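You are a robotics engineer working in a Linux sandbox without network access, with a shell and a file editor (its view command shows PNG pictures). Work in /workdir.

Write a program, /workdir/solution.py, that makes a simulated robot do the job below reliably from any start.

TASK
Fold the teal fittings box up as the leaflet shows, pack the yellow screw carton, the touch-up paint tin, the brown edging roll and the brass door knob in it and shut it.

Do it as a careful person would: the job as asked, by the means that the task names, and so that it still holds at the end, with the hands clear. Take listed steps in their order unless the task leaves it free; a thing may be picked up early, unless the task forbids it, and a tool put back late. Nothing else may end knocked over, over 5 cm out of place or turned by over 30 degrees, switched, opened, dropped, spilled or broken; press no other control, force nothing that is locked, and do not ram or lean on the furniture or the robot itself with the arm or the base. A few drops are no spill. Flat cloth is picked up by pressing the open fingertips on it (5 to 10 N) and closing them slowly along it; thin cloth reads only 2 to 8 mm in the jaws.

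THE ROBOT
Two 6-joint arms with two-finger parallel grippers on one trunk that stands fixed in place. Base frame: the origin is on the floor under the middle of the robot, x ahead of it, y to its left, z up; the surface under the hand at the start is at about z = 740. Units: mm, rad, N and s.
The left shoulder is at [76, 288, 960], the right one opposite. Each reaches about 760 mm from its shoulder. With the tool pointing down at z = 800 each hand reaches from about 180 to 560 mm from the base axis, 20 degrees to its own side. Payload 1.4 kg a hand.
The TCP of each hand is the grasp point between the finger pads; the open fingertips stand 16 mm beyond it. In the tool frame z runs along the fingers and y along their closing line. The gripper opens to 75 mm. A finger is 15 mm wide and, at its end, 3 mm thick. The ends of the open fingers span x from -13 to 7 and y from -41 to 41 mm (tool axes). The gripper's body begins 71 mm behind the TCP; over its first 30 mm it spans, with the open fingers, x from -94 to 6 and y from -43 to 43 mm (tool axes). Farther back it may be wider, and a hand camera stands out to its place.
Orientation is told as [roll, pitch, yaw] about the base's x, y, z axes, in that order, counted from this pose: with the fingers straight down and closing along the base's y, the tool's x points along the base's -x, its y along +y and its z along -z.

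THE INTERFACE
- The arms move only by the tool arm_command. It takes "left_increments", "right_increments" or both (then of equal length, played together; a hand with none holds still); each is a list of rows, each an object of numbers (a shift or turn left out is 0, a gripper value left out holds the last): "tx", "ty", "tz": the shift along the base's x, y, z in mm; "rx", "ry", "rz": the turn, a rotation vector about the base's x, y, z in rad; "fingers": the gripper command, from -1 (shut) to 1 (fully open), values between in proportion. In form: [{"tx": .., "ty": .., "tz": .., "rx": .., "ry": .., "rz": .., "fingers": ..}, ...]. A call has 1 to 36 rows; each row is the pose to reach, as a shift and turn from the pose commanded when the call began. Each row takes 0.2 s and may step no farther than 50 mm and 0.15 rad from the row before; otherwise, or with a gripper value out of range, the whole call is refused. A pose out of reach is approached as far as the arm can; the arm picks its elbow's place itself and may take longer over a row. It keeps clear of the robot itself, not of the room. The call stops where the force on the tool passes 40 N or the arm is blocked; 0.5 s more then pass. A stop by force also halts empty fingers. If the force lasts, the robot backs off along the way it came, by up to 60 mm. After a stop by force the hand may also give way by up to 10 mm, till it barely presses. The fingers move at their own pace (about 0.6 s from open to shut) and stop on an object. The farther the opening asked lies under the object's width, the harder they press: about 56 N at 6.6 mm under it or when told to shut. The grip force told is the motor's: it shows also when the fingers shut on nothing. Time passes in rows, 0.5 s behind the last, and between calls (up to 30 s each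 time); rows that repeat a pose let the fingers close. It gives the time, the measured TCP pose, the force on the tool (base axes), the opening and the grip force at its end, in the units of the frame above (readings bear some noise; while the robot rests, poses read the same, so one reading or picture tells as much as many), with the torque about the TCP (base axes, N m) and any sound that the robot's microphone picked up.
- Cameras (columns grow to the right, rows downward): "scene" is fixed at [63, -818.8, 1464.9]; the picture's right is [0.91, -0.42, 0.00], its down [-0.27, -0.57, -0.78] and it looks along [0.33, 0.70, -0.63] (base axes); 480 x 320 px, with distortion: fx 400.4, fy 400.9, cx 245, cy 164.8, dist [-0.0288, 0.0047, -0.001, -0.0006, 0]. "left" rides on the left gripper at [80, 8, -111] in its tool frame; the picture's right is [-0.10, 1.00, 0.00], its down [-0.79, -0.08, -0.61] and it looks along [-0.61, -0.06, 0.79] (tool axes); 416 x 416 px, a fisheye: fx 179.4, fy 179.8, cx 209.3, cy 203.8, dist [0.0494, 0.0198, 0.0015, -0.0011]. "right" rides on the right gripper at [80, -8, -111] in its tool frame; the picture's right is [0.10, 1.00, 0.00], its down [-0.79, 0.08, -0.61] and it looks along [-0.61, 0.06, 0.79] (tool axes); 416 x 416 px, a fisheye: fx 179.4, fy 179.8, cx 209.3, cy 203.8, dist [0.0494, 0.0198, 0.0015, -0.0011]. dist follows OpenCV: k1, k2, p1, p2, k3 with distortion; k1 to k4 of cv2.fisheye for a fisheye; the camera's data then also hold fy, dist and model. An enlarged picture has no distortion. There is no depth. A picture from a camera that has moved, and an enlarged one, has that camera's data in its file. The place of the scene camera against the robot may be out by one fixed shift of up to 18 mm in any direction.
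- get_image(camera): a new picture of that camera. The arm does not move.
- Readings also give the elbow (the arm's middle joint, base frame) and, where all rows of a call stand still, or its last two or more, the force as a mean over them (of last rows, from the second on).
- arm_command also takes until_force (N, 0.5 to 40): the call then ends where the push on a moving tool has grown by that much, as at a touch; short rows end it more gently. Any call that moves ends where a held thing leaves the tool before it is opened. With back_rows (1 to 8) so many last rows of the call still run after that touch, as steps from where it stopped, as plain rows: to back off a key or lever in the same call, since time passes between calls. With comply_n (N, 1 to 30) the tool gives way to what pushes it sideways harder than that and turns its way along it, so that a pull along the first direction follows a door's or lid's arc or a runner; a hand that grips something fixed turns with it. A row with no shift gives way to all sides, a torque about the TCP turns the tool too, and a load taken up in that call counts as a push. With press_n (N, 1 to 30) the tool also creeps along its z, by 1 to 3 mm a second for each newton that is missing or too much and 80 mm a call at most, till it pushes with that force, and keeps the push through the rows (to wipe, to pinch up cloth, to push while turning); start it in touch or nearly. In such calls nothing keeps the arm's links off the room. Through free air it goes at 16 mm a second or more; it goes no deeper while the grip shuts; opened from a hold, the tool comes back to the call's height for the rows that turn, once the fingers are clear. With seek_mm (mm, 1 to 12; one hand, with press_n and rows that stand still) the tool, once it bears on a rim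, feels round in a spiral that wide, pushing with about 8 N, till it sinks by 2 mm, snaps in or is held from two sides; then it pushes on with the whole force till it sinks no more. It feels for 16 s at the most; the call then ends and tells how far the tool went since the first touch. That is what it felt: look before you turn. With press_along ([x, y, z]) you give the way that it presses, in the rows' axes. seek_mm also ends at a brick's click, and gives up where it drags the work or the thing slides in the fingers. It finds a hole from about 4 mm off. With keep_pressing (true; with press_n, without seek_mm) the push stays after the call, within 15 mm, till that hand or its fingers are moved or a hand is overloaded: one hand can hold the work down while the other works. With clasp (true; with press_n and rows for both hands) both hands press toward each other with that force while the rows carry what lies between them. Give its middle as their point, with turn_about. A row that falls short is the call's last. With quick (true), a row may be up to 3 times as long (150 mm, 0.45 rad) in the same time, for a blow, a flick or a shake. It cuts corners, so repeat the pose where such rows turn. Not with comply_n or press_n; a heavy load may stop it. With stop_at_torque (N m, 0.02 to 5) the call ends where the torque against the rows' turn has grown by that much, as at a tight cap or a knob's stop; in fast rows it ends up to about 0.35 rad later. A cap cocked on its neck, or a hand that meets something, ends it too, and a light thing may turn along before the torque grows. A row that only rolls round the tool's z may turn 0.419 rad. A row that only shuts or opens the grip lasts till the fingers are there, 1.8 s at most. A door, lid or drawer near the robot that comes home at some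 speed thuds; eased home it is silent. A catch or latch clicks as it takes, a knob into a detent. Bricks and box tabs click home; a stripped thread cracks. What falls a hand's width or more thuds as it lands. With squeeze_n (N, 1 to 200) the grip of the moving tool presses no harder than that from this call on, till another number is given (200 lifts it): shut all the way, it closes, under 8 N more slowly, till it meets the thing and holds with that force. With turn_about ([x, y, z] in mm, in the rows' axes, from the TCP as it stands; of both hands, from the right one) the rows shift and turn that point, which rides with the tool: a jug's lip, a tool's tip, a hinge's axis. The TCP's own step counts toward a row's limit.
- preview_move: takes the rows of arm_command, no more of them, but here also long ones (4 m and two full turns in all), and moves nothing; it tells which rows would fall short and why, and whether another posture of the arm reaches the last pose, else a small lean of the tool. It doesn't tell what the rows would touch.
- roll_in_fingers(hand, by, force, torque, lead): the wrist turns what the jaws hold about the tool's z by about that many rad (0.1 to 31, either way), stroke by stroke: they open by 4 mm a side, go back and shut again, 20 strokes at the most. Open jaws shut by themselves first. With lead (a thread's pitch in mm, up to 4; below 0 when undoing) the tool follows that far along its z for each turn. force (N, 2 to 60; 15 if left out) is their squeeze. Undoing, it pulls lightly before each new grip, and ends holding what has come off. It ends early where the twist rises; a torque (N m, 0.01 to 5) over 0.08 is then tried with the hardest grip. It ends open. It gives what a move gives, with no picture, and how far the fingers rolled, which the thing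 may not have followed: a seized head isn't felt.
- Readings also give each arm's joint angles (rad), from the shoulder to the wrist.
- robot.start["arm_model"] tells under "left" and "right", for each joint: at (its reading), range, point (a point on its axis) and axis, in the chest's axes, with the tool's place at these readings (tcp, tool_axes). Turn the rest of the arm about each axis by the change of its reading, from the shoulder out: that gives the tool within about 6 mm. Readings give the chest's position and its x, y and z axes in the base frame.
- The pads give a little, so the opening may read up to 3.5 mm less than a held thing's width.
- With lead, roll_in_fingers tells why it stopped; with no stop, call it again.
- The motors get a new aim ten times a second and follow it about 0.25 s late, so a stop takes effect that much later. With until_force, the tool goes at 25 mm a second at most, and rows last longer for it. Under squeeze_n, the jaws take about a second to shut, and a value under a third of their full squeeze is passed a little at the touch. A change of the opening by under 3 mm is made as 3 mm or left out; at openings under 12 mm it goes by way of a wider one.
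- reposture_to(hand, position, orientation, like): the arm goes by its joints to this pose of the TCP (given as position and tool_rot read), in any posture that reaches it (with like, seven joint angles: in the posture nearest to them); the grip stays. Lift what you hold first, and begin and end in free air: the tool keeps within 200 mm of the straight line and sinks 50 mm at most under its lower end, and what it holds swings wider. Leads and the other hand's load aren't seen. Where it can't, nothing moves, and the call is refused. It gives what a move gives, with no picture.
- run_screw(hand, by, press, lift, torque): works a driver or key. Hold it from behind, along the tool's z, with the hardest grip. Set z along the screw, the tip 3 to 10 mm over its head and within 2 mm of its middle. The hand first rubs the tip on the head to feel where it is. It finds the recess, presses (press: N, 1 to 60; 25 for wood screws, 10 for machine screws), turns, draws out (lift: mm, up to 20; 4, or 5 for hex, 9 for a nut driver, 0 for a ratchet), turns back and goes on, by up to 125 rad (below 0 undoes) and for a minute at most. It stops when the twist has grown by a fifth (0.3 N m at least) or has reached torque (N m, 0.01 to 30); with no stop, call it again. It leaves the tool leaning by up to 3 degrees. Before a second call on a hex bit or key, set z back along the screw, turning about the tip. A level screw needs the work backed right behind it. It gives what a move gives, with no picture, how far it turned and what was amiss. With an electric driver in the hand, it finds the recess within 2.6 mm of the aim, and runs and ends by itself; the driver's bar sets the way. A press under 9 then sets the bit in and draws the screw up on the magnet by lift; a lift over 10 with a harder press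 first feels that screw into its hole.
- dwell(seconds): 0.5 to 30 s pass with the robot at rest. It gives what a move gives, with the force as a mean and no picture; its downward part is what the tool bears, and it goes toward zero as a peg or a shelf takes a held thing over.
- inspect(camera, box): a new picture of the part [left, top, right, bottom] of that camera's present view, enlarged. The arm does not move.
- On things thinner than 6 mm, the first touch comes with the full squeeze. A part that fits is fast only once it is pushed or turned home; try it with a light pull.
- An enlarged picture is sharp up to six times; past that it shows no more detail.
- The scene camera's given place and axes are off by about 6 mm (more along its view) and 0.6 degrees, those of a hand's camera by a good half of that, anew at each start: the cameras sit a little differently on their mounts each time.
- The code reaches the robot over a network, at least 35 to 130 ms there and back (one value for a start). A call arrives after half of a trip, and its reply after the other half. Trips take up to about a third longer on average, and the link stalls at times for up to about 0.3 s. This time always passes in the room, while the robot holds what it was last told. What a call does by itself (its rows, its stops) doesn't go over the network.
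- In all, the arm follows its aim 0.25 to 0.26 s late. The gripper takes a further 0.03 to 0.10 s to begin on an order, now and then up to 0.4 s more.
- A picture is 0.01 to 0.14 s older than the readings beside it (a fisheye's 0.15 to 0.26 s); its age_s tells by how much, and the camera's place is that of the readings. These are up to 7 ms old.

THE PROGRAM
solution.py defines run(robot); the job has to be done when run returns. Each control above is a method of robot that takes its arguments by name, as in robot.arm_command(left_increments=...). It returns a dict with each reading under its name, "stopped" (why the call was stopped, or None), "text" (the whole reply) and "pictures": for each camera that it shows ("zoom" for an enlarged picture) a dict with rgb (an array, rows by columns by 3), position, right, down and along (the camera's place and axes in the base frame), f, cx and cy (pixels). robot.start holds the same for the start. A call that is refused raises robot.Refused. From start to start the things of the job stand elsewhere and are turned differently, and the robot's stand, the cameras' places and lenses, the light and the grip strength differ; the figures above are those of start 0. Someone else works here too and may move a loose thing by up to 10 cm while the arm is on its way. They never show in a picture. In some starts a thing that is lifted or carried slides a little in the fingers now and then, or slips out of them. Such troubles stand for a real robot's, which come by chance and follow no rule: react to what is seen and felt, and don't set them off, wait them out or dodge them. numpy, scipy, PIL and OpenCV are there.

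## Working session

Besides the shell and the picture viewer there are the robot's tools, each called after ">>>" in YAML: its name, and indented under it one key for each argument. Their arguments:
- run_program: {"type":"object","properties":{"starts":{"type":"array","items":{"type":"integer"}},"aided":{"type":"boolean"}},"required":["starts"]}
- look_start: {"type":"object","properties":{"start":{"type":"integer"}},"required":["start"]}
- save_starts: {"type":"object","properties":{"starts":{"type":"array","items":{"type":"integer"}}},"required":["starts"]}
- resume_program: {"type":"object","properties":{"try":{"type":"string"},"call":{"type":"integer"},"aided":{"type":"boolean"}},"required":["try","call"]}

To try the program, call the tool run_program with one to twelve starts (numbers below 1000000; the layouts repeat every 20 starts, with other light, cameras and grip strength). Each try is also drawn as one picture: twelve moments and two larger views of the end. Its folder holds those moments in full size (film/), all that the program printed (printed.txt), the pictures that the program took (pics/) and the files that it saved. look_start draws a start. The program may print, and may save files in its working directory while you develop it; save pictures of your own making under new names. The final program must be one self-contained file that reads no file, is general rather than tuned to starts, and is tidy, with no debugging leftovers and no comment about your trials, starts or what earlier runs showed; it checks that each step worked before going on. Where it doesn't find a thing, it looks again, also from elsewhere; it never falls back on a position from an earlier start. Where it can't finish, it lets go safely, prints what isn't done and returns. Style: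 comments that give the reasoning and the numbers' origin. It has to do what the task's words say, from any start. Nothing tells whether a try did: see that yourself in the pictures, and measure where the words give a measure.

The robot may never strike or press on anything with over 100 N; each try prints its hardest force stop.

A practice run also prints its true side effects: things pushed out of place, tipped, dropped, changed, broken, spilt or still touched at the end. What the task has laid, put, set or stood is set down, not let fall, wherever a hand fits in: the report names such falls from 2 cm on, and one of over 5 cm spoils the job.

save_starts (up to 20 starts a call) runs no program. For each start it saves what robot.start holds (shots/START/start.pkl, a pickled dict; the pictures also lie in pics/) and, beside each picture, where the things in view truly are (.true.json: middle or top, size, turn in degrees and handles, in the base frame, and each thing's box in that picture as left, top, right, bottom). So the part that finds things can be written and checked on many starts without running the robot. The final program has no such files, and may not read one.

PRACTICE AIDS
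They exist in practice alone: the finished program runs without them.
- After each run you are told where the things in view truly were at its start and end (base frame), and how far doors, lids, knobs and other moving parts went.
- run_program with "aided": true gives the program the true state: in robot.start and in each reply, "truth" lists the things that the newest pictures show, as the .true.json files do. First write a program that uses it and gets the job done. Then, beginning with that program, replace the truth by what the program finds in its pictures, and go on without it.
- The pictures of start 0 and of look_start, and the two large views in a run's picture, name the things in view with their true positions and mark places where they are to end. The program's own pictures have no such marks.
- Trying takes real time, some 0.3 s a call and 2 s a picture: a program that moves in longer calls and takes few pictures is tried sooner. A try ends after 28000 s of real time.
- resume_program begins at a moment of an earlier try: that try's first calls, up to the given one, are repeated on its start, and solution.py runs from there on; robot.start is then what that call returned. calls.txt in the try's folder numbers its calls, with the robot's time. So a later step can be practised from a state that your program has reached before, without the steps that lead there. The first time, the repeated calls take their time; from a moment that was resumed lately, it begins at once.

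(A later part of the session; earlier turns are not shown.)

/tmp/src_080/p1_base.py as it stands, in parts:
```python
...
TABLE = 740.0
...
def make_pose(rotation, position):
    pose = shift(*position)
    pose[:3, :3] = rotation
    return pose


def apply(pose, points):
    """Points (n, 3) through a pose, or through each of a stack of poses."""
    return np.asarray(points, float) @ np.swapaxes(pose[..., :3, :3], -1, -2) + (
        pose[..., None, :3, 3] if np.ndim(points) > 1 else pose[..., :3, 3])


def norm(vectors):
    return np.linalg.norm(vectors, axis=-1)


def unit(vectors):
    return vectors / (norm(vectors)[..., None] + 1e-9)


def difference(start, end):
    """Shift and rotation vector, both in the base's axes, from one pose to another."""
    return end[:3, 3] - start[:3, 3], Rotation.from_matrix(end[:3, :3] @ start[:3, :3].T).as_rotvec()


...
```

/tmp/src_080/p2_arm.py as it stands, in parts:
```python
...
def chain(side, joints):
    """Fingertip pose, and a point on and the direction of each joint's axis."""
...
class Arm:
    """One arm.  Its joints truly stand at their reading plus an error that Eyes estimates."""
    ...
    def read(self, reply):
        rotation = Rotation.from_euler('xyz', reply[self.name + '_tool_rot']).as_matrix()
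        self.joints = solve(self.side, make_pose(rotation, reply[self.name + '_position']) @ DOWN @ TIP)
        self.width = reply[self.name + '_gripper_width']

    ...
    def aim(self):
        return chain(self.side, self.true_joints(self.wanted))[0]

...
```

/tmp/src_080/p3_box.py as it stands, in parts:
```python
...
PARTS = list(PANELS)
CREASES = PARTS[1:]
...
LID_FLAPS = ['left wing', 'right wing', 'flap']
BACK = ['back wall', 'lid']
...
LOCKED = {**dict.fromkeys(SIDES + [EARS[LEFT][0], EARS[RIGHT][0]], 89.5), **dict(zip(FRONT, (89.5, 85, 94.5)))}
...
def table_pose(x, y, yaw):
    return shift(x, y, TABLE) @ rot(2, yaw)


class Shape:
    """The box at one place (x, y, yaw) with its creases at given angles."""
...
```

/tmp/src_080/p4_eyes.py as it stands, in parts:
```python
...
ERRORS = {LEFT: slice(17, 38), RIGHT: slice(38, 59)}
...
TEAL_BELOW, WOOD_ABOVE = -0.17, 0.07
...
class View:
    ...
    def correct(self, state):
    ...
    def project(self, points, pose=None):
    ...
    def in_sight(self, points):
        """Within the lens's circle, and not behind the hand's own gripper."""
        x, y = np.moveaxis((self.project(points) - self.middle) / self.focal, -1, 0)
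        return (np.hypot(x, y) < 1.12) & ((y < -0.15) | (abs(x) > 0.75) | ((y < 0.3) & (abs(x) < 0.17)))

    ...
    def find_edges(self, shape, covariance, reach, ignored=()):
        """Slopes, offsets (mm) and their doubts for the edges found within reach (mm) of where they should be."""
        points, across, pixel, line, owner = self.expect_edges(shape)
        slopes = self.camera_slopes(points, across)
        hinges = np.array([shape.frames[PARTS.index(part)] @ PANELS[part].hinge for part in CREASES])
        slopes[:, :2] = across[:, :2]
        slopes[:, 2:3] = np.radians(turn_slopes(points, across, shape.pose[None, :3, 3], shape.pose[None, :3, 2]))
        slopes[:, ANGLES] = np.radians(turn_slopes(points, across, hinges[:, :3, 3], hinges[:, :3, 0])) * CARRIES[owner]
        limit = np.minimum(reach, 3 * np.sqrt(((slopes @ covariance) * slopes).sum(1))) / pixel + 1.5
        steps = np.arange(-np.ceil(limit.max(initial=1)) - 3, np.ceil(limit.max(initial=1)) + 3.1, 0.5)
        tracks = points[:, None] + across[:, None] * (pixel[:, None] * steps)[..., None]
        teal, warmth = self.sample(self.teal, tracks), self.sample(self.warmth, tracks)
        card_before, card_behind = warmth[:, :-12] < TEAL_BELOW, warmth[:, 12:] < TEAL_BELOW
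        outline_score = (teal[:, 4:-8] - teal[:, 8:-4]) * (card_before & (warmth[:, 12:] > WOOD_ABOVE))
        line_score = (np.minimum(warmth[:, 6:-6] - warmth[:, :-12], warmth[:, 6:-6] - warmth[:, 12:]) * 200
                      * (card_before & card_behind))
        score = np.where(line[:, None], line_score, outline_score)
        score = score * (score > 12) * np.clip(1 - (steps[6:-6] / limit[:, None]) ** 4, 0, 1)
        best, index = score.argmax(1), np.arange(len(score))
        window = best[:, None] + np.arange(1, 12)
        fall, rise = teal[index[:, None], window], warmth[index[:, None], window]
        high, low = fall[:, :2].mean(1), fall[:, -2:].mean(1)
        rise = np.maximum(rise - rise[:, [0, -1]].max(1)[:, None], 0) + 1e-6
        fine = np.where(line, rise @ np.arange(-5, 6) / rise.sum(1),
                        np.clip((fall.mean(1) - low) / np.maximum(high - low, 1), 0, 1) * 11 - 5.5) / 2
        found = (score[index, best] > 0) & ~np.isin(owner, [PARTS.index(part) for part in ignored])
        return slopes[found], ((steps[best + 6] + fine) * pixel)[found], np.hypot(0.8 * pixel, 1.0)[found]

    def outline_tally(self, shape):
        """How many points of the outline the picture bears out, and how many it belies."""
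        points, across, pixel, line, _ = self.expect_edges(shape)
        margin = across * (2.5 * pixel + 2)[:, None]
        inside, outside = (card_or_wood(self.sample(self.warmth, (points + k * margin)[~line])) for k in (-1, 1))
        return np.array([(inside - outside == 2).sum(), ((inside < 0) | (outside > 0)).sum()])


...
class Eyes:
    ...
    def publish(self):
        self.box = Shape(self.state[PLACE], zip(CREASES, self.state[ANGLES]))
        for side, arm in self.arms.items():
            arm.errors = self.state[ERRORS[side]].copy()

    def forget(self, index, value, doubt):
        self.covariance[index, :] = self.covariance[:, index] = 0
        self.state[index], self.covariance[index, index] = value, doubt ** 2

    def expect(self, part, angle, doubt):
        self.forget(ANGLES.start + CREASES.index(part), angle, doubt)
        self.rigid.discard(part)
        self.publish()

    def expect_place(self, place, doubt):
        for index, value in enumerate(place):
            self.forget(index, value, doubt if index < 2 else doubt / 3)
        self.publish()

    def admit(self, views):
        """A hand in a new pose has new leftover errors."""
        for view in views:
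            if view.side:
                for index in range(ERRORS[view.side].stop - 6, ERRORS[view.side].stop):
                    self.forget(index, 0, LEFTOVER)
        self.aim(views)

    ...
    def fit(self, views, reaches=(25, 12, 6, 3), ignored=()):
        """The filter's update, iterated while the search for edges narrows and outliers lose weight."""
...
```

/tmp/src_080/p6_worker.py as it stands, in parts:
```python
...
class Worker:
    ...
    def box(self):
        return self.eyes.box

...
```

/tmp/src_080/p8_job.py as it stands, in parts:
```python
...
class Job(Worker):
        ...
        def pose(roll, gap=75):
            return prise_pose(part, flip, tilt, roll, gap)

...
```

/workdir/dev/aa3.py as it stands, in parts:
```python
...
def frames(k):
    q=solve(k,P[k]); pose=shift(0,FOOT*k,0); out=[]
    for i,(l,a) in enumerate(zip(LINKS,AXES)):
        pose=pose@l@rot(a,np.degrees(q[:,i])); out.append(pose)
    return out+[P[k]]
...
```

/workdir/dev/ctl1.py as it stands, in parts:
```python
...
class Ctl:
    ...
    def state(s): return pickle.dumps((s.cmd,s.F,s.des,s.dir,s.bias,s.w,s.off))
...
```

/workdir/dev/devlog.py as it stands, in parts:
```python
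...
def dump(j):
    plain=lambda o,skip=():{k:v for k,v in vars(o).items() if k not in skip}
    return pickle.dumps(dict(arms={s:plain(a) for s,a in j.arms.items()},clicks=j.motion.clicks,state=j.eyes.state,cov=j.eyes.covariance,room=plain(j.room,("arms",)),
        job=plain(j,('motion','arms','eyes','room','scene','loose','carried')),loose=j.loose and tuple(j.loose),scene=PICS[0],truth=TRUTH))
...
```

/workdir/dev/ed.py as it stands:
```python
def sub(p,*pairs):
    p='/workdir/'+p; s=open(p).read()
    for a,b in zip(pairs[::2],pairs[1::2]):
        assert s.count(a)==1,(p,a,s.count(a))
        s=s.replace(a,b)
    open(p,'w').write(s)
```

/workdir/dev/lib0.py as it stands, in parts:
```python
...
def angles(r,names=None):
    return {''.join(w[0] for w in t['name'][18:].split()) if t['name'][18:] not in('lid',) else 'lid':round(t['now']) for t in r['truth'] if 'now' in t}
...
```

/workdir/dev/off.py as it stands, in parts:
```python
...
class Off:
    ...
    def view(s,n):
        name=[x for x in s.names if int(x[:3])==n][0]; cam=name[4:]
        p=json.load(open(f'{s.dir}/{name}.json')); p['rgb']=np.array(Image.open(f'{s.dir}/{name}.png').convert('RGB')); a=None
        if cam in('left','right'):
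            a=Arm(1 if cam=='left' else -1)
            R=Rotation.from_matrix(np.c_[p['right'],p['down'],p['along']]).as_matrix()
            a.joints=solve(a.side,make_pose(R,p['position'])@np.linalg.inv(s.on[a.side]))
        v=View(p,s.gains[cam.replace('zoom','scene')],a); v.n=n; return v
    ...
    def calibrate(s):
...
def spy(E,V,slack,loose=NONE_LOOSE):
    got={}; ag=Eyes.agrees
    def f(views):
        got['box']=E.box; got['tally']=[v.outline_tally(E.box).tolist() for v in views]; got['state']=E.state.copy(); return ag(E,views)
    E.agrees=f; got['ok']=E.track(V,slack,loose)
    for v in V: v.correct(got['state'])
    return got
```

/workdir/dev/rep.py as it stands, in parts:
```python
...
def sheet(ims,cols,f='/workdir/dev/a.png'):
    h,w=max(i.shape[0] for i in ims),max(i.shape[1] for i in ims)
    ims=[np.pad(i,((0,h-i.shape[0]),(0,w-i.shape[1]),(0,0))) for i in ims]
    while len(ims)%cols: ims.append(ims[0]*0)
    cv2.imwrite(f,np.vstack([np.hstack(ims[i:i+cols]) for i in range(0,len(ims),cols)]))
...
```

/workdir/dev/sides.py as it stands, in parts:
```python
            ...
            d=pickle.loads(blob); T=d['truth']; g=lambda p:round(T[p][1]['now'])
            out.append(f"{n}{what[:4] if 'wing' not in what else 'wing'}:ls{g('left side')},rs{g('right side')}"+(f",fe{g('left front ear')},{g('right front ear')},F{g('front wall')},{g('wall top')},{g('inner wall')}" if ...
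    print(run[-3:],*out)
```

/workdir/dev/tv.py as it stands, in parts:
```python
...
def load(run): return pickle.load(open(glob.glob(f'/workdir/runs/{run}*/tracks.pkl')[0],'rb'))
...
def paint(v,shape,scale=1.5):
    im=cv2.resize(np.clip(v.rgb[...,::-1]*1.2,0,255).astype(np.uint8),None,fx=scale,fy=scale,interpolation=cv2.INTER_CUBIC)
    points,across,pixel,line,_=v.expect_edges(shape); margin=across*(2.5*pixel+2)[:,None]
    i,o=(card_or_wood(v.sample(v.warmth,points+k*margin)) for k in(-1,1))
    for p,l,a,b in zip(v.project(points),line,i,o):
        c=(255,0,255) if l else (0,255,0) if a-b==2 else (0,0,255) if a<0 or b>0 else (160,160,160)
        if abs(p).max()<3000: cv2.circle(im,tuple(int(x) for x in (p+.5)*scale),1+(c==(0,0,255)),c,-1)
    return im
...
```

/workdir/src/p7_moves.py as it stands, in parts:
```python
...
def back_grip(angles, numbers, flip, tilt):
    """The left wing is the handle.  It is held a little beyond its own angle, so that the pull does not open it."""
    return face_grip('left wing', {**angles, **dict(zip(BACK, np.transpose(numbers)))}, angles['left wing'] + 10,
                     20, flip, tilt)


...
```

View /workdir/pics/sheet.png

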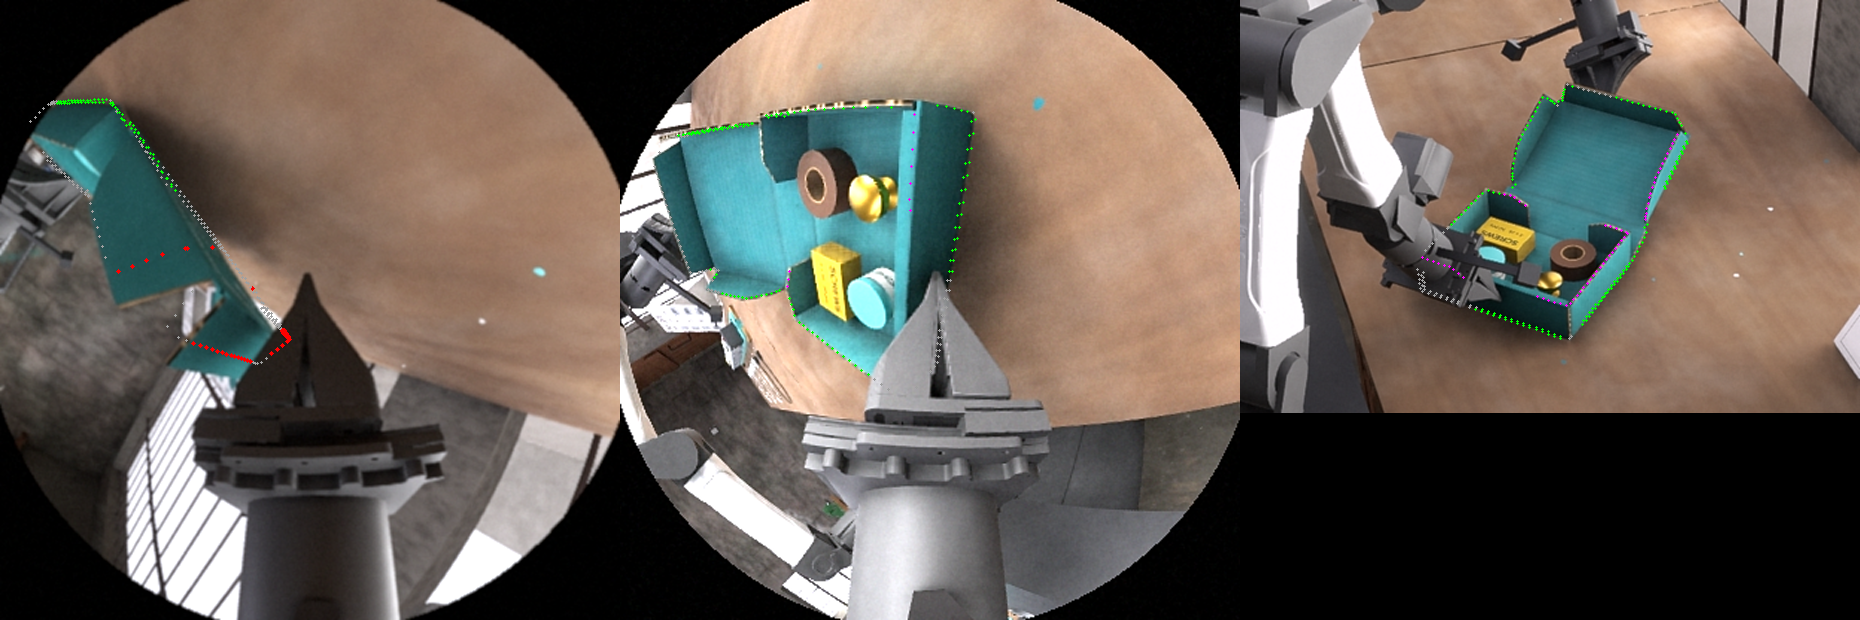

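```bash
cd /workdir && for f in runs/07[279]_*/full.txt; do echo "$(echo $f | cut -c6-17) $(grep 'see glance<hover<swing_lid' $f | sed -n '2,3p' | awk '{print $4,$5,$7,$9,$11}' | tr '\n' '|')"; done; grep -h " NO " runs/07[279]_*/full.txt | awk '{print $3}' | sort | uniq -c | sort -rn; cat dev/reg.py | cut -c1-250
```

```text
072_start120 OK 126,0 388,-10,45 -0,0,1 10,3,2|
072_start123 OK 125,1 388,-12,45 -1,-1,1 3,-6,-2|
072_start124 NO 89,51 396,-14,43 7,-5,-2 5,20,8|OK 408,36 393,-22,37 4,-13,-8 2,12,2|
072_start126 OK 131,2 383,-8,46 -1,0,1 1,4,1|
072_start127 OK 135,0 382,-7,46 -1,1,0 -6,2,-0|
072_start128 OK 115,0 385,-11,45 -0,-0,0 -3,8,1|
072_start131 OK 109,1 386,-10,44 -0,2,1 -12,7,1|
072_start134 
072_start135 OK 133,0 387,-14,44 0,1,0 -0,-4,-1|
072_start136 OK 104,1 384,-8,45 -1,1,0 -5,1,-0|
072_start137 NO 103,17 387,-14,44 -2,2,0 -4,4,0|OK 420,18 388,-17,44 -1,-1,0 -3,1,0|
072_start139 
077_start141 OK 191,4 385,-9,45 -1,-1,-0 6,15,2|
077_start142 OK 113,1 388,-11,45 0,-1,-0 -5,3,1|
077_start144 OK 152,10 384,-12,44 -2,-2,-1 2,11,1|
077_start145 OK 132,6 386,-4,44 1,0,0 6,-3,-1|
077_start147 OK 170,7 381,-7,45 -2,-0,-0 -7,2,-1|
077_start149 OK 194,5 387,-16,45 -1,-1,-0 6,-1,-0|
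077_start150 OK 95,0 381,-9,45 -2,-2,1 -3,3,0|
077_start152 OK 145,0 391,-5,44 -0,-1,1 2,-4,0|
077_start153 OK 180,16 389,-2,43 0,-3,-1 5,-7,-2|OK 148,0 379,-2,54 1,0,-1 5,-7,-1|
077_start154 OK 114,0 393,-1,44 2,2,0 -5,-5,-2|
077_start158 OK 125,1 379,-3,46 0,1,1 -4,-3,-1|
077_start159 OK 104,5 382,-11,45 -9,3,2 -4,-7,-2|
079_start160 OK 162,1 391,-2,44 -4,-0,0 7,4,1|
079_start161 
079_start162 OK 192,1 378,-1,44 -0,2,-0 -8,5,1|
079_start163 OK 177,1 391,1,44 -2,-1,0 1,-10,-2|
079_start166 OK 130,0 387,-10,47 -0,-1,0 0,2,0|
079_start168 OK 184,2 380,3,45 -0,0,0 -4,7,1|
079_start171 OK 171,3 387,-10,45 0,-1,-0 -10,6,0|OK 112,0 395,-14,45 1,-1,-1 -11,8,1|
079_start173 OK 201,1 389,-1,44 -0,-2,0 3,-8,-1|
079_start175 OK 162,8 387,2,44 -1,-2,-0 0,-6,-1|OK 168,1 393,-3,44 -0,1,-0 1,-6,-1|
079_start176 OK 160,0 372,7,45 1,1,0 -4,1,0|
079_start177 OK 221,6 378,1,45 0,0,0 -4,3,-0|
079_start178 OK 149,2 373,7,46 -0,0,1 -4,-3,-0|
     11 glance<hover<swing_lid
      2 glance<tuck_flap<swing_lid
      2 glance<hover<roll_front
      1 look<raise_back<stepped
      1 look<raise_back<raise_back
      1 look<bring<swing_lid
      1 look<bring<fold_ear
      1 glance<hover<press
      1 glance<hover<pack
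"""replay all single-view tracks of some runs with the present code"""
import sys
exec(open('/workdir/dev/tv.py').read().split("if __name__")[0])
out=[]
for run in sys.argv[2:]:
    T,P=load(run)
    for rec in T:
        if len(rec['views'])!=1 and sys.argv[1]=='g': continue
        if len(rec['views'])==1 and sys.argv[1]=='l': continue
        E,V,g=replay(rec,P); by=g['box'].place-rec['state'][:3]
        out.append((run,rec['n'],g['ok'],*g['tally'],norm(by[:2]),rec['who'][:22]))
r=np.array([o[4]/max(o[3],1) for o in out]); b=np.array([o[5] for o in out])
print(len(out),'ratio pct',np.percentile(r,[50,90,97]).round(3),'by',np.percentile(b,[50,90,97]).round(1),'least',sorted(o[3] for o in out)[:4])
print([(o[0],o[1],int(o[3]),int(o[4]),round(o[5])) for o in out if not o[2] or o[4]>0.07*o[3] or (o[5]>6 and sys.argv[1]=='g')])
```

```bash
cd /workdir && cat > /tmp/e4.py <<'EOF'
exec(open('dev/ed.py').read())
sub('src/p4_eyes.py',
"""        outline_score = (teal[:, 4:-8] - teal[:, 8:-4]) * (card_before & (warmth[:, 12:] > WOOD_ABOVE))
""","""        # Grey beside the card may be the robot in front of it, but a look past the table can end on anything.
        past_table = (self.eye[2] - 600 * unit(self.eye - points)[:, 2] > TABLE) & self.in_sight(points)
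        background = warmth[:, 12:] > np.where(past_table, TEAL_BELOW / 3, WOOD_ABOVE)[:, None]
        outline_score = (teal[:, 4:-8] - teal[:, 8:-4]) * (card_before & background)
""")
EOF
python3 /tmp/e4.py; cat > /tmp/o1.py <<'EOF'
exec(open('dev/off.py').read())
import copy
O=Off('080_start204'); E=O.calibrate(); print(E.box.place, np.degrees(E.state[17:23]), np.degrees(E.state[38:44]))
for p in CREASES: E.expect(p,86,1)
for p,a in LOCKED.items(): E.expect(p,a,.3)
E.rigid.update(LOCKED); E.expect('back wall',24,3); E.expect('lid',0,3); E.expect_place(np.array([414,19,44.]),10)
ims=[]
for ns,slack in (([647,648,650,652,654],10),([657],3)):
    V=[O.view(n) for n in ns]; g=spy(E,V,slack)
s0,c0=E.state.copy(),E.covariance.copy()
for ns,slack,LEFTOVER in (([660],3,.003),([660,661,662],3,.003),([660,661,662],3,.006),([660,661,662],3,.012),([660],10,.003)):
    E.state,E.covariance=s0.copy(),c0.copy(); E.publish()
    V=[O.view(n) for n in ns]; V[0].correct(E.state); e0=apply(np.linalg.inv(E.box.pose),V[0].eye)
    g=spy(E,V,slack); b=g['box']; print(ns,slack,LEFTOVER,g['ok'],g['tally'],b.place,[round(b.angles[p]) for p in BACK+LID_FLAPS],'eye moved',apply(np.linalg.inv(b.pose),V[0].eye)-e0)
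    ims+=[paint(V[0],b,620/416)]
sheet(ims[1:4],3,'/workdir/pics/sheet.png')
EOF
python3 /tmp/o1.py
```

```text
[400.4 -51.3  19.6] [ 2.3 -0.  -0.1  1.6 -0.9 -3.2] [ 2.8 -0.6  0.1 -3.5 -1.8  0.6]
[660] 3 0.003 False [[74, 23]] [401.2   4.8  43.9] [24, 2, 87, 88, 86] eye moved [ 1.  18.9 -6.6]
[660, 661, 662] 3 0.003 True [[76, 40], [131, 0], [153, 1]] [399.9  14.9  44.2] [22, 1, 87, 89, 87] eye moved [ -6.1  11.7 -12. ]
[660, 661, 662] 3 0.006 False [[88, 48], [131, 0], [151, 0]] [399.3  15.7  44.4] [22, 1, 87, 89, 86] eye moved [ -9.6  10.3 -14.6]
[660, 661, 662] 3 0.012 True [[88, 41], [130, 0], [150, 0]] [399.1  16.   44.4] [22, 2, 87, 89, 86] eye moved [ -6.6  12.5 -12.2]
[660] 10 0.003 False [[87, 32]] [402.5   2.9  38.4] [25, 1, 88, 88, 84] eye moved [-17.3  47.6  -4.6]
```

View /workdir/pics/sheet.png

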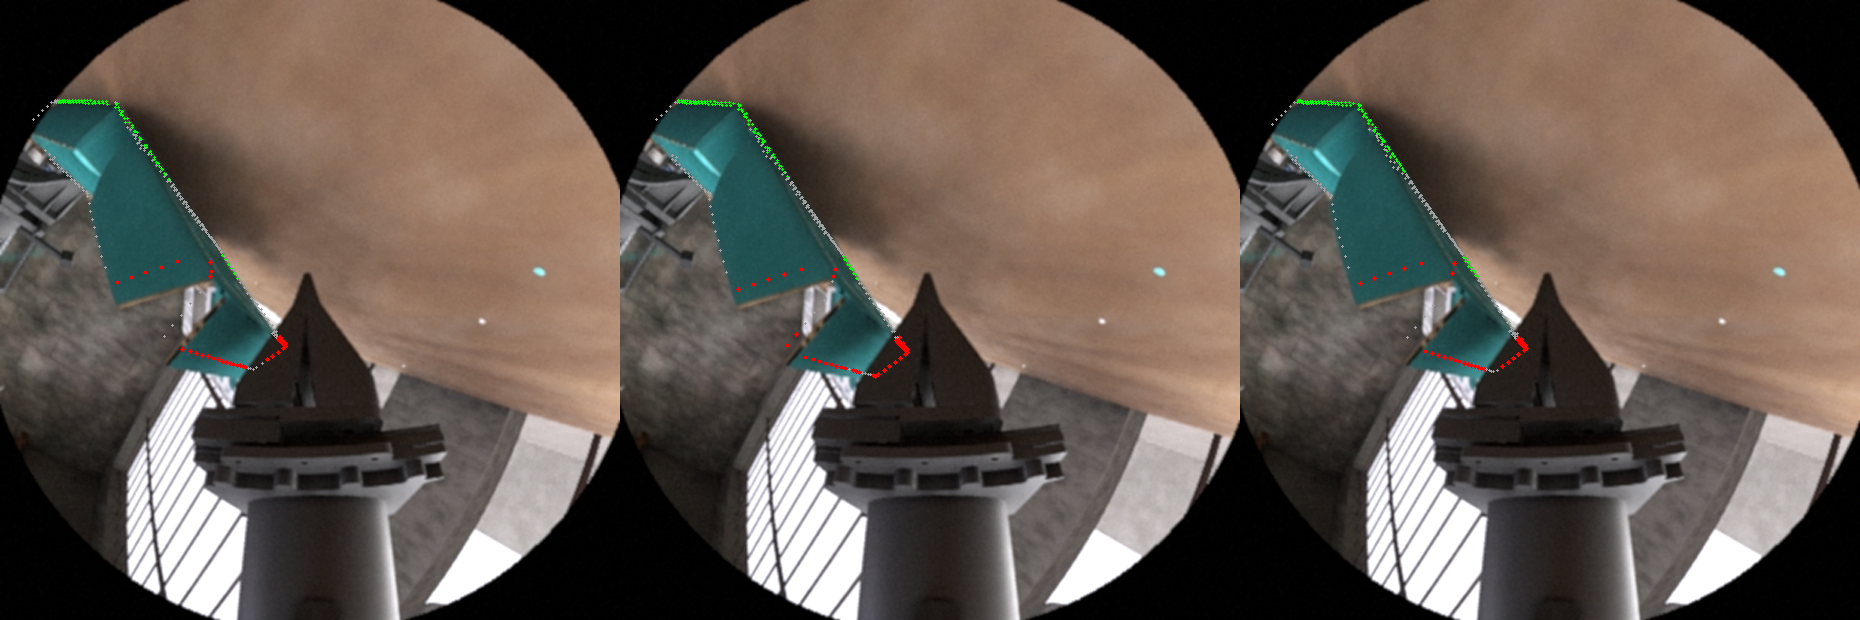

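```bash
cd /workdir && cat > /tmp/o1.py <<'EOF'
exec(open('dev/off.py').read())
O=Off('080_start204'); E=O.calibrate()
for p in CREASES: E.expect(p,86,1)
for p,a in LOCKED.items(): E.expect(p,a,.3)
E.rigid.update(LOCKED); E.expect('back wall',24,3); E.expect('lid',0,3); E.expect_place(np.array([414,19,44.]),10)
ims=[]
for ns,slack in (([647,648,650,652,654],10),([657],3)):
    V=[O.view(n) for n in ns]; g=spy(E,V,slack)
v=O.view(660); E.admit([v]); E.expect_place(E.box.place,3); print(v.joints, v.outline_tally(E.box),apply(np.linalg.inv(E.box.pose),v.eye))
ims.append(paint(v,E.box,3)[150:830,:680])
for r in ((25,),(25,12,6,3)):
    s0,c0=E.state.copy(),E.covariance.copy()
    E.fit([v],r); print(v.outline_tally(E.box),apply(np.linalg.inv(E.box.pose),v.eye)); ims.append(paint(v,E.box,3)[150:830,:680])
    E.state,E.covariance=s0,c0; E.aim([v])
sheet(ims,3,'/workdir/pics/sheet.png')
EOF
python3 /tmp/o1.py
```

```text
[ 0.   1.3  0.5 -1.9 -0.8 -0.6] [ 16 106] [316.4 165.  102.2]
[63 53] [327.2 170.3 101.5]
[81 29] [317.9 182.7  96.3]
```

View /workdir/pics/sheet.png

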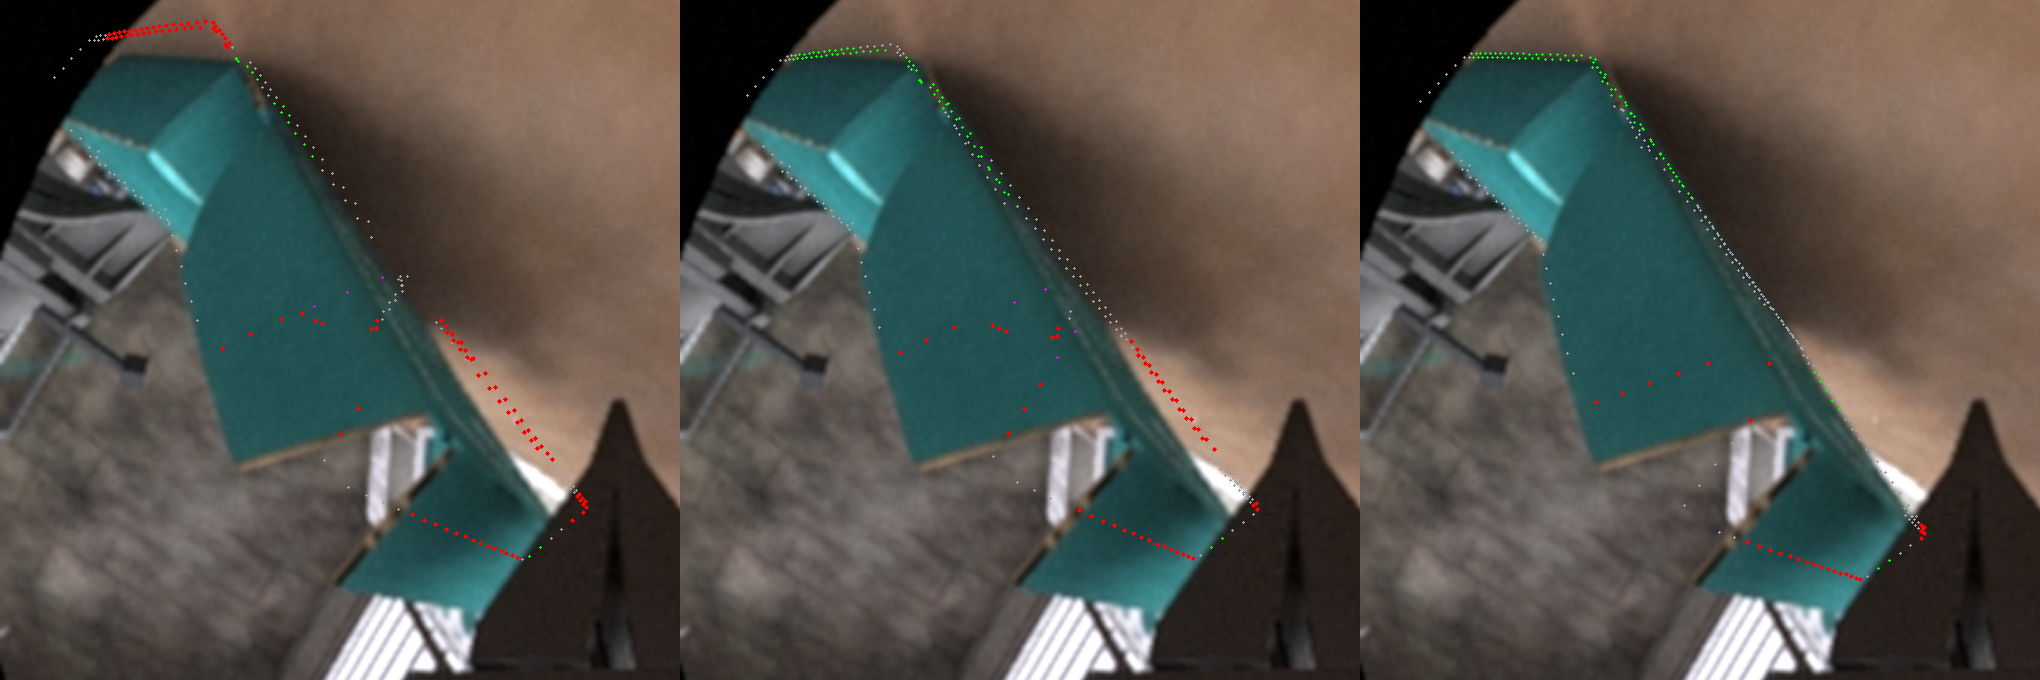

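```bash
cd /workdir && cat > /tmp/o1.py <<'EOF'
exec(open('dev/off.py').read())
O=Off('080_start204'); E=O.calibrate()
for p in CREASES: E.expect(p,86,1)
for p,a in LOCKED.items(): E.expect(p,a,.3)
E.rigid.update(LOCKED); E.expect('back wall',24,3); E.expect('lid',0,3); E.expect_place(np.array([414,19,44.]),10)
for ns,slack in (([647,648,650,652,654],10),([657],3),([661,662],3)):
    V=[O.view(n) for n in ns]; g=spy(E,V,slack)
np.set_printoptions(precision=2)
for n in (660,681,702,722,743): print(n,O.view(n).joints,O.view(n).given[:3,3])
print('errors',E.state[17:32].round(3)*1000)
v=O.view(660); E.admit([v]); s0,c0=E.state.copy(),E.covariance.copy(); rng=np.random.default_rng(0); res=[]
p0=v.pose.copy(); t0=chain(1,v.joints+v.terms@s0[17:38])[0]
for i in range(120):
    E.state,E.covariance=s0.copy(),c0.copy()
    for k in range(32,38): E.forget(k,rng.normal()*0.025,0.04)
    E.aim([v]); E.fit([v],(30,20,12,6,3)); t=v.outline_tally(E.box); res.append((t[0]-2*t[1],t,E.state.copy()))
res.sort(key=lambda r:-r[0]); ims=[]
for sc,t,s in res[:4]:
    E.state=s; E.aim([v]); t1=chain(1,v.joints+v.terms@s[17:38])[0]
    print(t,np.degrees(s[32:38]),'tip moved (box frame)',E.box.pose[:3,:3].T@(t1-t0)[:3,3],'base',(t1-t0)[:3,3],'turn',np.degrees(difference(t0,t1)[1])); ims.append(paint(v,E.box,3)[150:830,:680])
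sheet(ims[:3],3,'/workdir/pics/sheet.png')
EOF
python3 /tmp/o1.py
```

```text
660 [ 0.05  1.31  0.52 -1.93 -0.78 -0.63] [508.3 337.7 847.9]
681 [ 0.06  1.3   0.55 -1.94 -0.78 -0.63] [503.1 341.5 842.9]
702 [ 0.06  1.31  0.52 -1.92 -0.78 -0.63] [505.6 345.  847.4]
722 [ 0.07  1.34  0.47 -1.92 -0.78 -0.64] [511.4 347.9 843.4]
743 [ 0.07  1.31  0.52 -1.94 -0.78 -0.64] [508.5 350.3 843.9]
errors [ 40.  -5.  15.  29. -15. -55.  -2.  -1.  -1.  -2.   0.  -0.  -0.   1.   1.]
[101  33] [ 1.19  2.06 -2.19  3.8   1.42 -0.74] tip moved (box frame) [  1.84  17.02 -10.07] base [-10.61  13.43 -10.07] turn [1.15 3.29 0.73]
[94 30] [ 1.44  1.1  -0.02  2.39  1.05 -0.73] tip moved (box frame) [  2.56  17.94 -10.55] base [-10.74  14.6  -10.55] turn [0.81 3.07 0.97]
[106  38] [ 1.71 -0.09  1.7   1.71  1.51 -0.49] tip moved (box frame) [ 4.24 20.88 -8.43] base [-11.6   17.87  -8.43] turn [1.23 3.13 1.42]
[104  37] [ 1.69  0.23  1.04  2.11  1.51 -0.58] tip moved (box frame) [ 4.36 20.68 -8.34] base [-11.37  17.82  -8.34] turn [1.24 3.13 1.34]
```

View /workdir/pics/sheet.png

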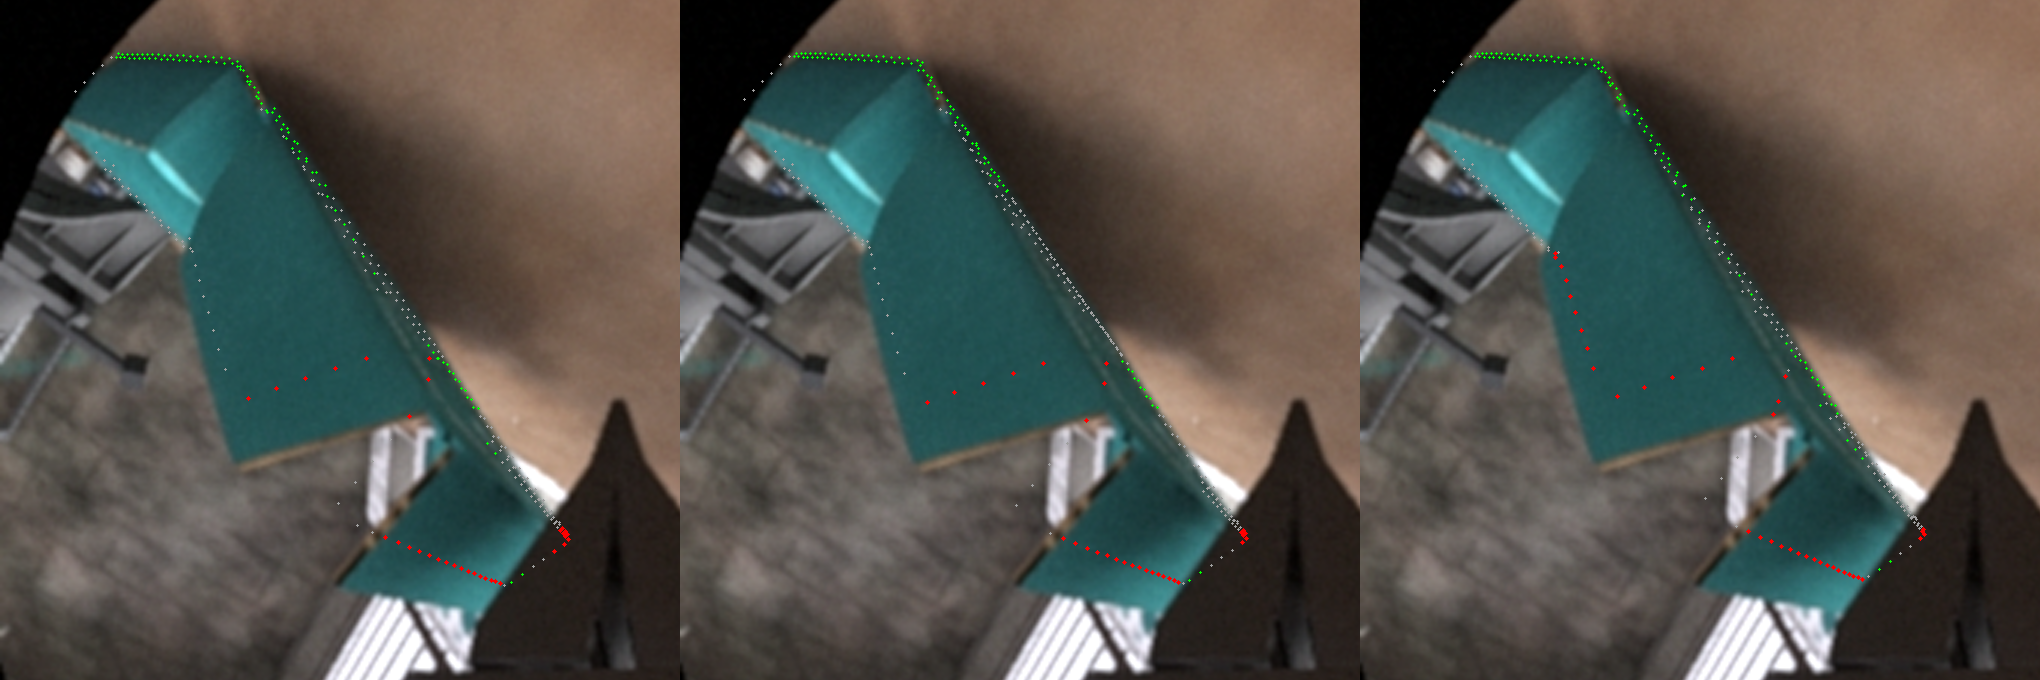

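```bash
cd /workdir && cat > /tmp/o2.py <<'EOF'
exec(open('dev/off.py').read())
from scipy.optimize import least_squares
O=Off('080_start204'); E=O.calibrate(); np.set_printoptions(precision=1)
for p in CREASES: E.expect(p,86,1)
for p,a in LOCKED.items(): E.expect(p,a,.3)
E.rigid.update(LOCKED); E.expect('back wall',24,3); E.expect('lid',0,3); E.expect_place(np.array([414,19,44.]),10)
for ns,slack in (([647,648,650,652,654],10),([657],3),([661,662],3)):
    V=[O.view(n) for n in ns]; g=spy(E,V,slack)
v=O.view(660); E.admit([v])
A={**E.box.angles,'back wall':24.5,'lid':-1.1,'left wing':85.8,'flap':86.3}; B=Shape(E.box.place,A)
C=[('left wing',(244,132.3),(238,468)),('left wing',(259.5,92),(428,415)),('flap',(306,76),(336,583)),('flap',(268,88),(450,450)),('flap',(306,-76),(478,612)),('flap',(268,-88),(545,515)),('left side',(73.2,96.5),(240,62)),('left side',(73.2,144.6),(152,155)),('left wing',(173,131.7),(183,255))]
P=np.array([apply(B.frames[PARTS.index(p)],[*q,1.5]) for p,q,_ in C]); px=(np.array([c[2] for c in C])+[0,150])/3-.5
def pose(x): return make_pose(Rotation.from_rotvec(x[3:]).as_matrix()@v.pose[:3,:3],v.pose[:3,3]+x[:3])
print('prior',(v.project(P)-px).T)
r=least_squares(lambda x:(v.project(P,pose(x))-px).ravel(),np.zeros(6),x_scale=[1,1,1,.01,.01,.01]); print(r.fun.reshape(-1,2).T); print('shift base',r.x[:3],'box',B.pose[:3,:3].T@r.x[:3],'turn',np.degrees(r.x[3:]))
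print('true box (414,19,44): eye',apply(table_pose(414,19,44),apply(np.linalg.inv(B.pose),pose(r.x)[:3,3])),'given',v.given[:3,3],'modelled',v.eye)
print('true turn from given',np.degrees(difference(v.given,table_pose(414,19,44)@np.linalg.inv(B.pose)@pose(r.x))[1]),'modelled',np.degrees(difference(v.given,v.pose)[1]))
ims=[paint(v,B,3)[150:830,:680]]; v.pose=pose(r.x); v.eye=v.pose[:3,3]; ims+=[paint(v,B,3)[150:830,:680]]; print(v.outline_tally(B))
sheet(ims,2,'/workdir/pics/sheet.png')
EOF
python3 /tmp/o2.py
```

```text
prior [[ -9.6 -10.5  -6.6  -8.3  13.4  12.4  -8.7  -8.3  -7. ]
 [-34.2 -42.2 -34.2 -41.1 -17.1  -1.4 -12.3 -14.6 -17.8]]
[[ 2.7 -1.9  1.2 -1.2  2.9  1.1 -1.9 -3.1  0.6]
 [-1.7  1.4 -5.4  1.9 -5.8 12.2 -1.1 -4.3  3.7]]
shift base [-30.   10.7 -15.2] box [-14.   28.6 -15.2] turn [-0.4  4.5  5.2]
true box (414,19,44): eye [493.8 368.9 827.1] given [508.3 337.7 847.9] modelled [506.2 356.  842.3]
true turn from given [-1.3  4.2  4.9] modelled [-0.9 -0.2  0.1]
[25 28]
```

View /workdir/pics/sheet.png

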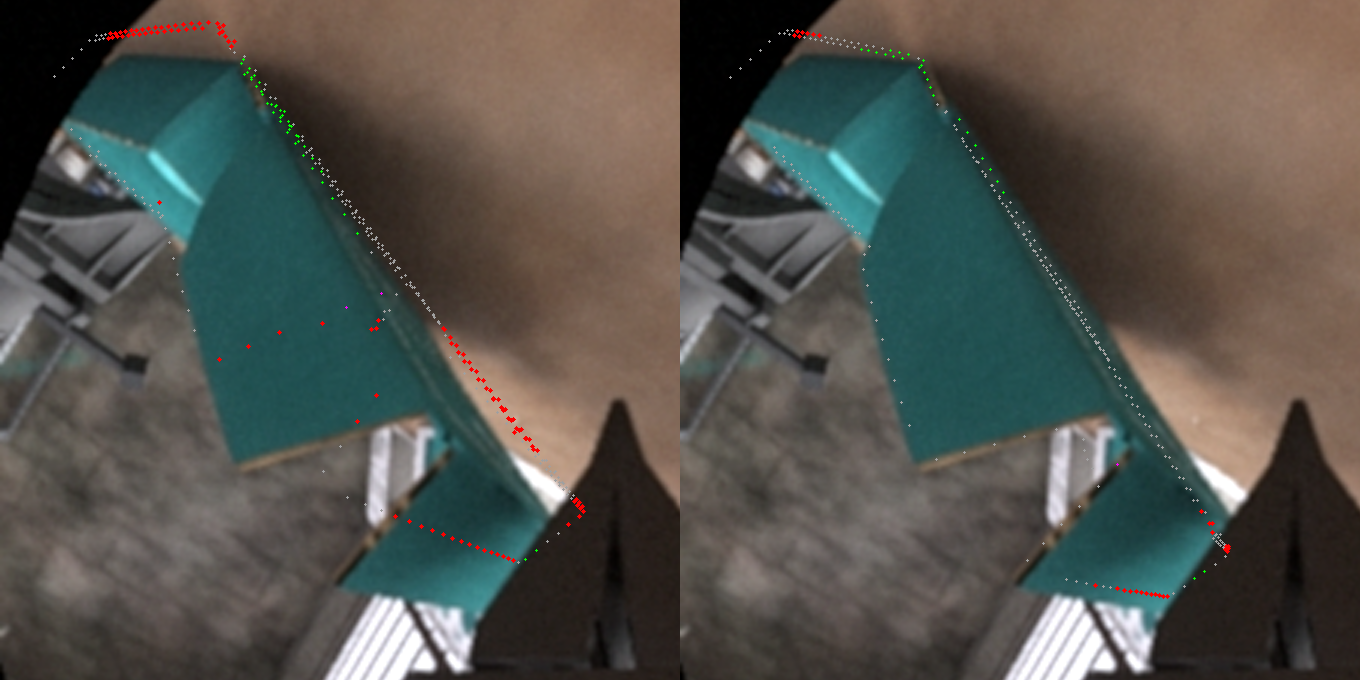

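```bash
cd /workdir && cat > /tmp/o3.py <<'EOF'
import sys; sys.argv=['x']
exec(open('dev/tv.py').read())
rows=[]
for f in sorted(glob.glob('runs/07[279]_*/tracks.pkl')):
    T,P=pickle.load(open(f,'rb'))
    for rec in T:
        if len(rec['views'])!=1: continue
        p,g,a,_=P[rec['views'][0]]
        if not a: continue
        arm=Arm(a[0]); arm.joints,arm.sense=a[1],a[2]; sl=ERRORS[a[0]]
        def tip(s,fresh):
            e=s[sl].copy()
            if fresh: e[-6:]=0
            arm.errors=e; return np.linalg.inv(table_pose(*s[:3]))@arm.tip()
        t0,t1=tip(rec['state'],1),tip(rec['after'],0); d,r=difference(t0,t1)
        R=table_pose(*rec['state'][:3])[:3,:3]
        rows.append((a[1][2],norm(d),np.degrees(norm(r)),*(R@d),f[5:17],rec['n'],rec['who']))
    del T,P
pickle.dump(rows,open('/tmp/rows.pkl','wb'))
E=np.array([r[:6] for r in rows])
for lo,hi in ((0,.55),(.55,.65),(.65,.75),(.75,.9),(.9,1.2),(1.2,1.8),(1.8,3)):
    m=(E[:,0]>=lo)&(E[:,0]<hi)
    if m.any(): print(lo,hi,m.sum(),'shift',np.percentile(E[m,1],[50,90,100]),'turn',np.percentile(E[m,2],[50,90,100]),'mean',E[m,3:].mean(0))
for r in sorted(rows)[:14]: print(np.round(r[:6],2).tolist(),r[6:])
EOF
python3 /tmp/o3.py
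```

```text
0 0.55 2 shift [3.7 4.  4. ] turn [0.6 0.6 0.6] mean [ 1.9 -2.1 -0.1]
0.55 0.65 8 shift [ 3.9 17.8 21.2] turn [0.7 1.5 1.9] mean [ 1.1  0.9 -0.5]
0.65 0.75 10 shift [ 3.6 13.  18.1] turn [0.6 1.2 1.6] mean [-3.2  1.9 -3.7]
0.75 0.9 130 shift [ 1.9  3.4 11.3] turn [0.4 0.6 0.9] mean [-0.1 -0.3 -0.9]
0.9 1.2 305 shift [ 1.8  3.5 10.2] turn [0.3 0.6 1.4] mean [-0.2 -0.5 -0.6]
1.2 1.8 420 shift [1.7 3.6 7.6] turn [0.3 0.7 1.5] mean [ 0.1 -0.1  0.3]
1.8 3 837 shift [ 1.8  4.  14.4] turn [0.3 0.7 2.6] mean [0.2 0.3 0.4]
[0.5, 3.35, 0.54, -0.2, -3.35, -0.03] ('077_start154', 600, 'glance<hover<swing_lid')
[0.52, 4.04, 0.63, 3.93, -0.91, -0.14] ('079_start160', 635, 'glance<hover<swing_lid')
[0.58, 2.27, 0.55, -0.19, 1.92, -1.19] ('079_start173', 621, 'glance<hover<swing_lid')
[0.58, 21.19, 1.94, 18.29, -8.68, 6.28] ('077_start159', 575, 'glance<hover<swing_lid')
[0.6, 3.98, 0.68, -0.78, 3.9, 0.13] ('079_start175', 566, 'glance<hover<swing_lid')
[0.6, 3.22, 0.75, 2.93, -1.33, -0.15] ('077_start152', 572, 'glance<hover<swing_lid')
[0.61, 3.87, 0.39, 3.55, 0.61, 1.41] ('079_start163', 672, 'glance<hover<swing_lid')
[0.61, 7.99, 1.04, -3.46, 7.19, 0.29] ('077_start153', 758, 'glance<hover<swing_lid')
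[0.63, 16.33, 1.34, -11.36, 5.39, -10.41] ('072_start131', 463, 'glance<hover<prise')
[0.65, 1.79, 0.43, -0.07, -1.79, -0.05] ('077_start145', 592, 'glance<hover<swing_lid')
[0.66, 3.27, 0.33, -1.72, 1.71, -2.19] ('072_start127', 470, 'glance<hover<prise')
[0.69, 8.68, 0.82, -5.08, 3.16, -6.3] ('079_start162', 464, 'glance<hover<prise')
[0.7, 18.09, 1.59, -12.05, 6.17, -11.99] ('072_start131', 451, 'glance<hover<prise')
[0.71, 4.47, 0.41, -1.63, -3.95, -1.33] ('077_start141', 152, 'glance<hover<fold')
```

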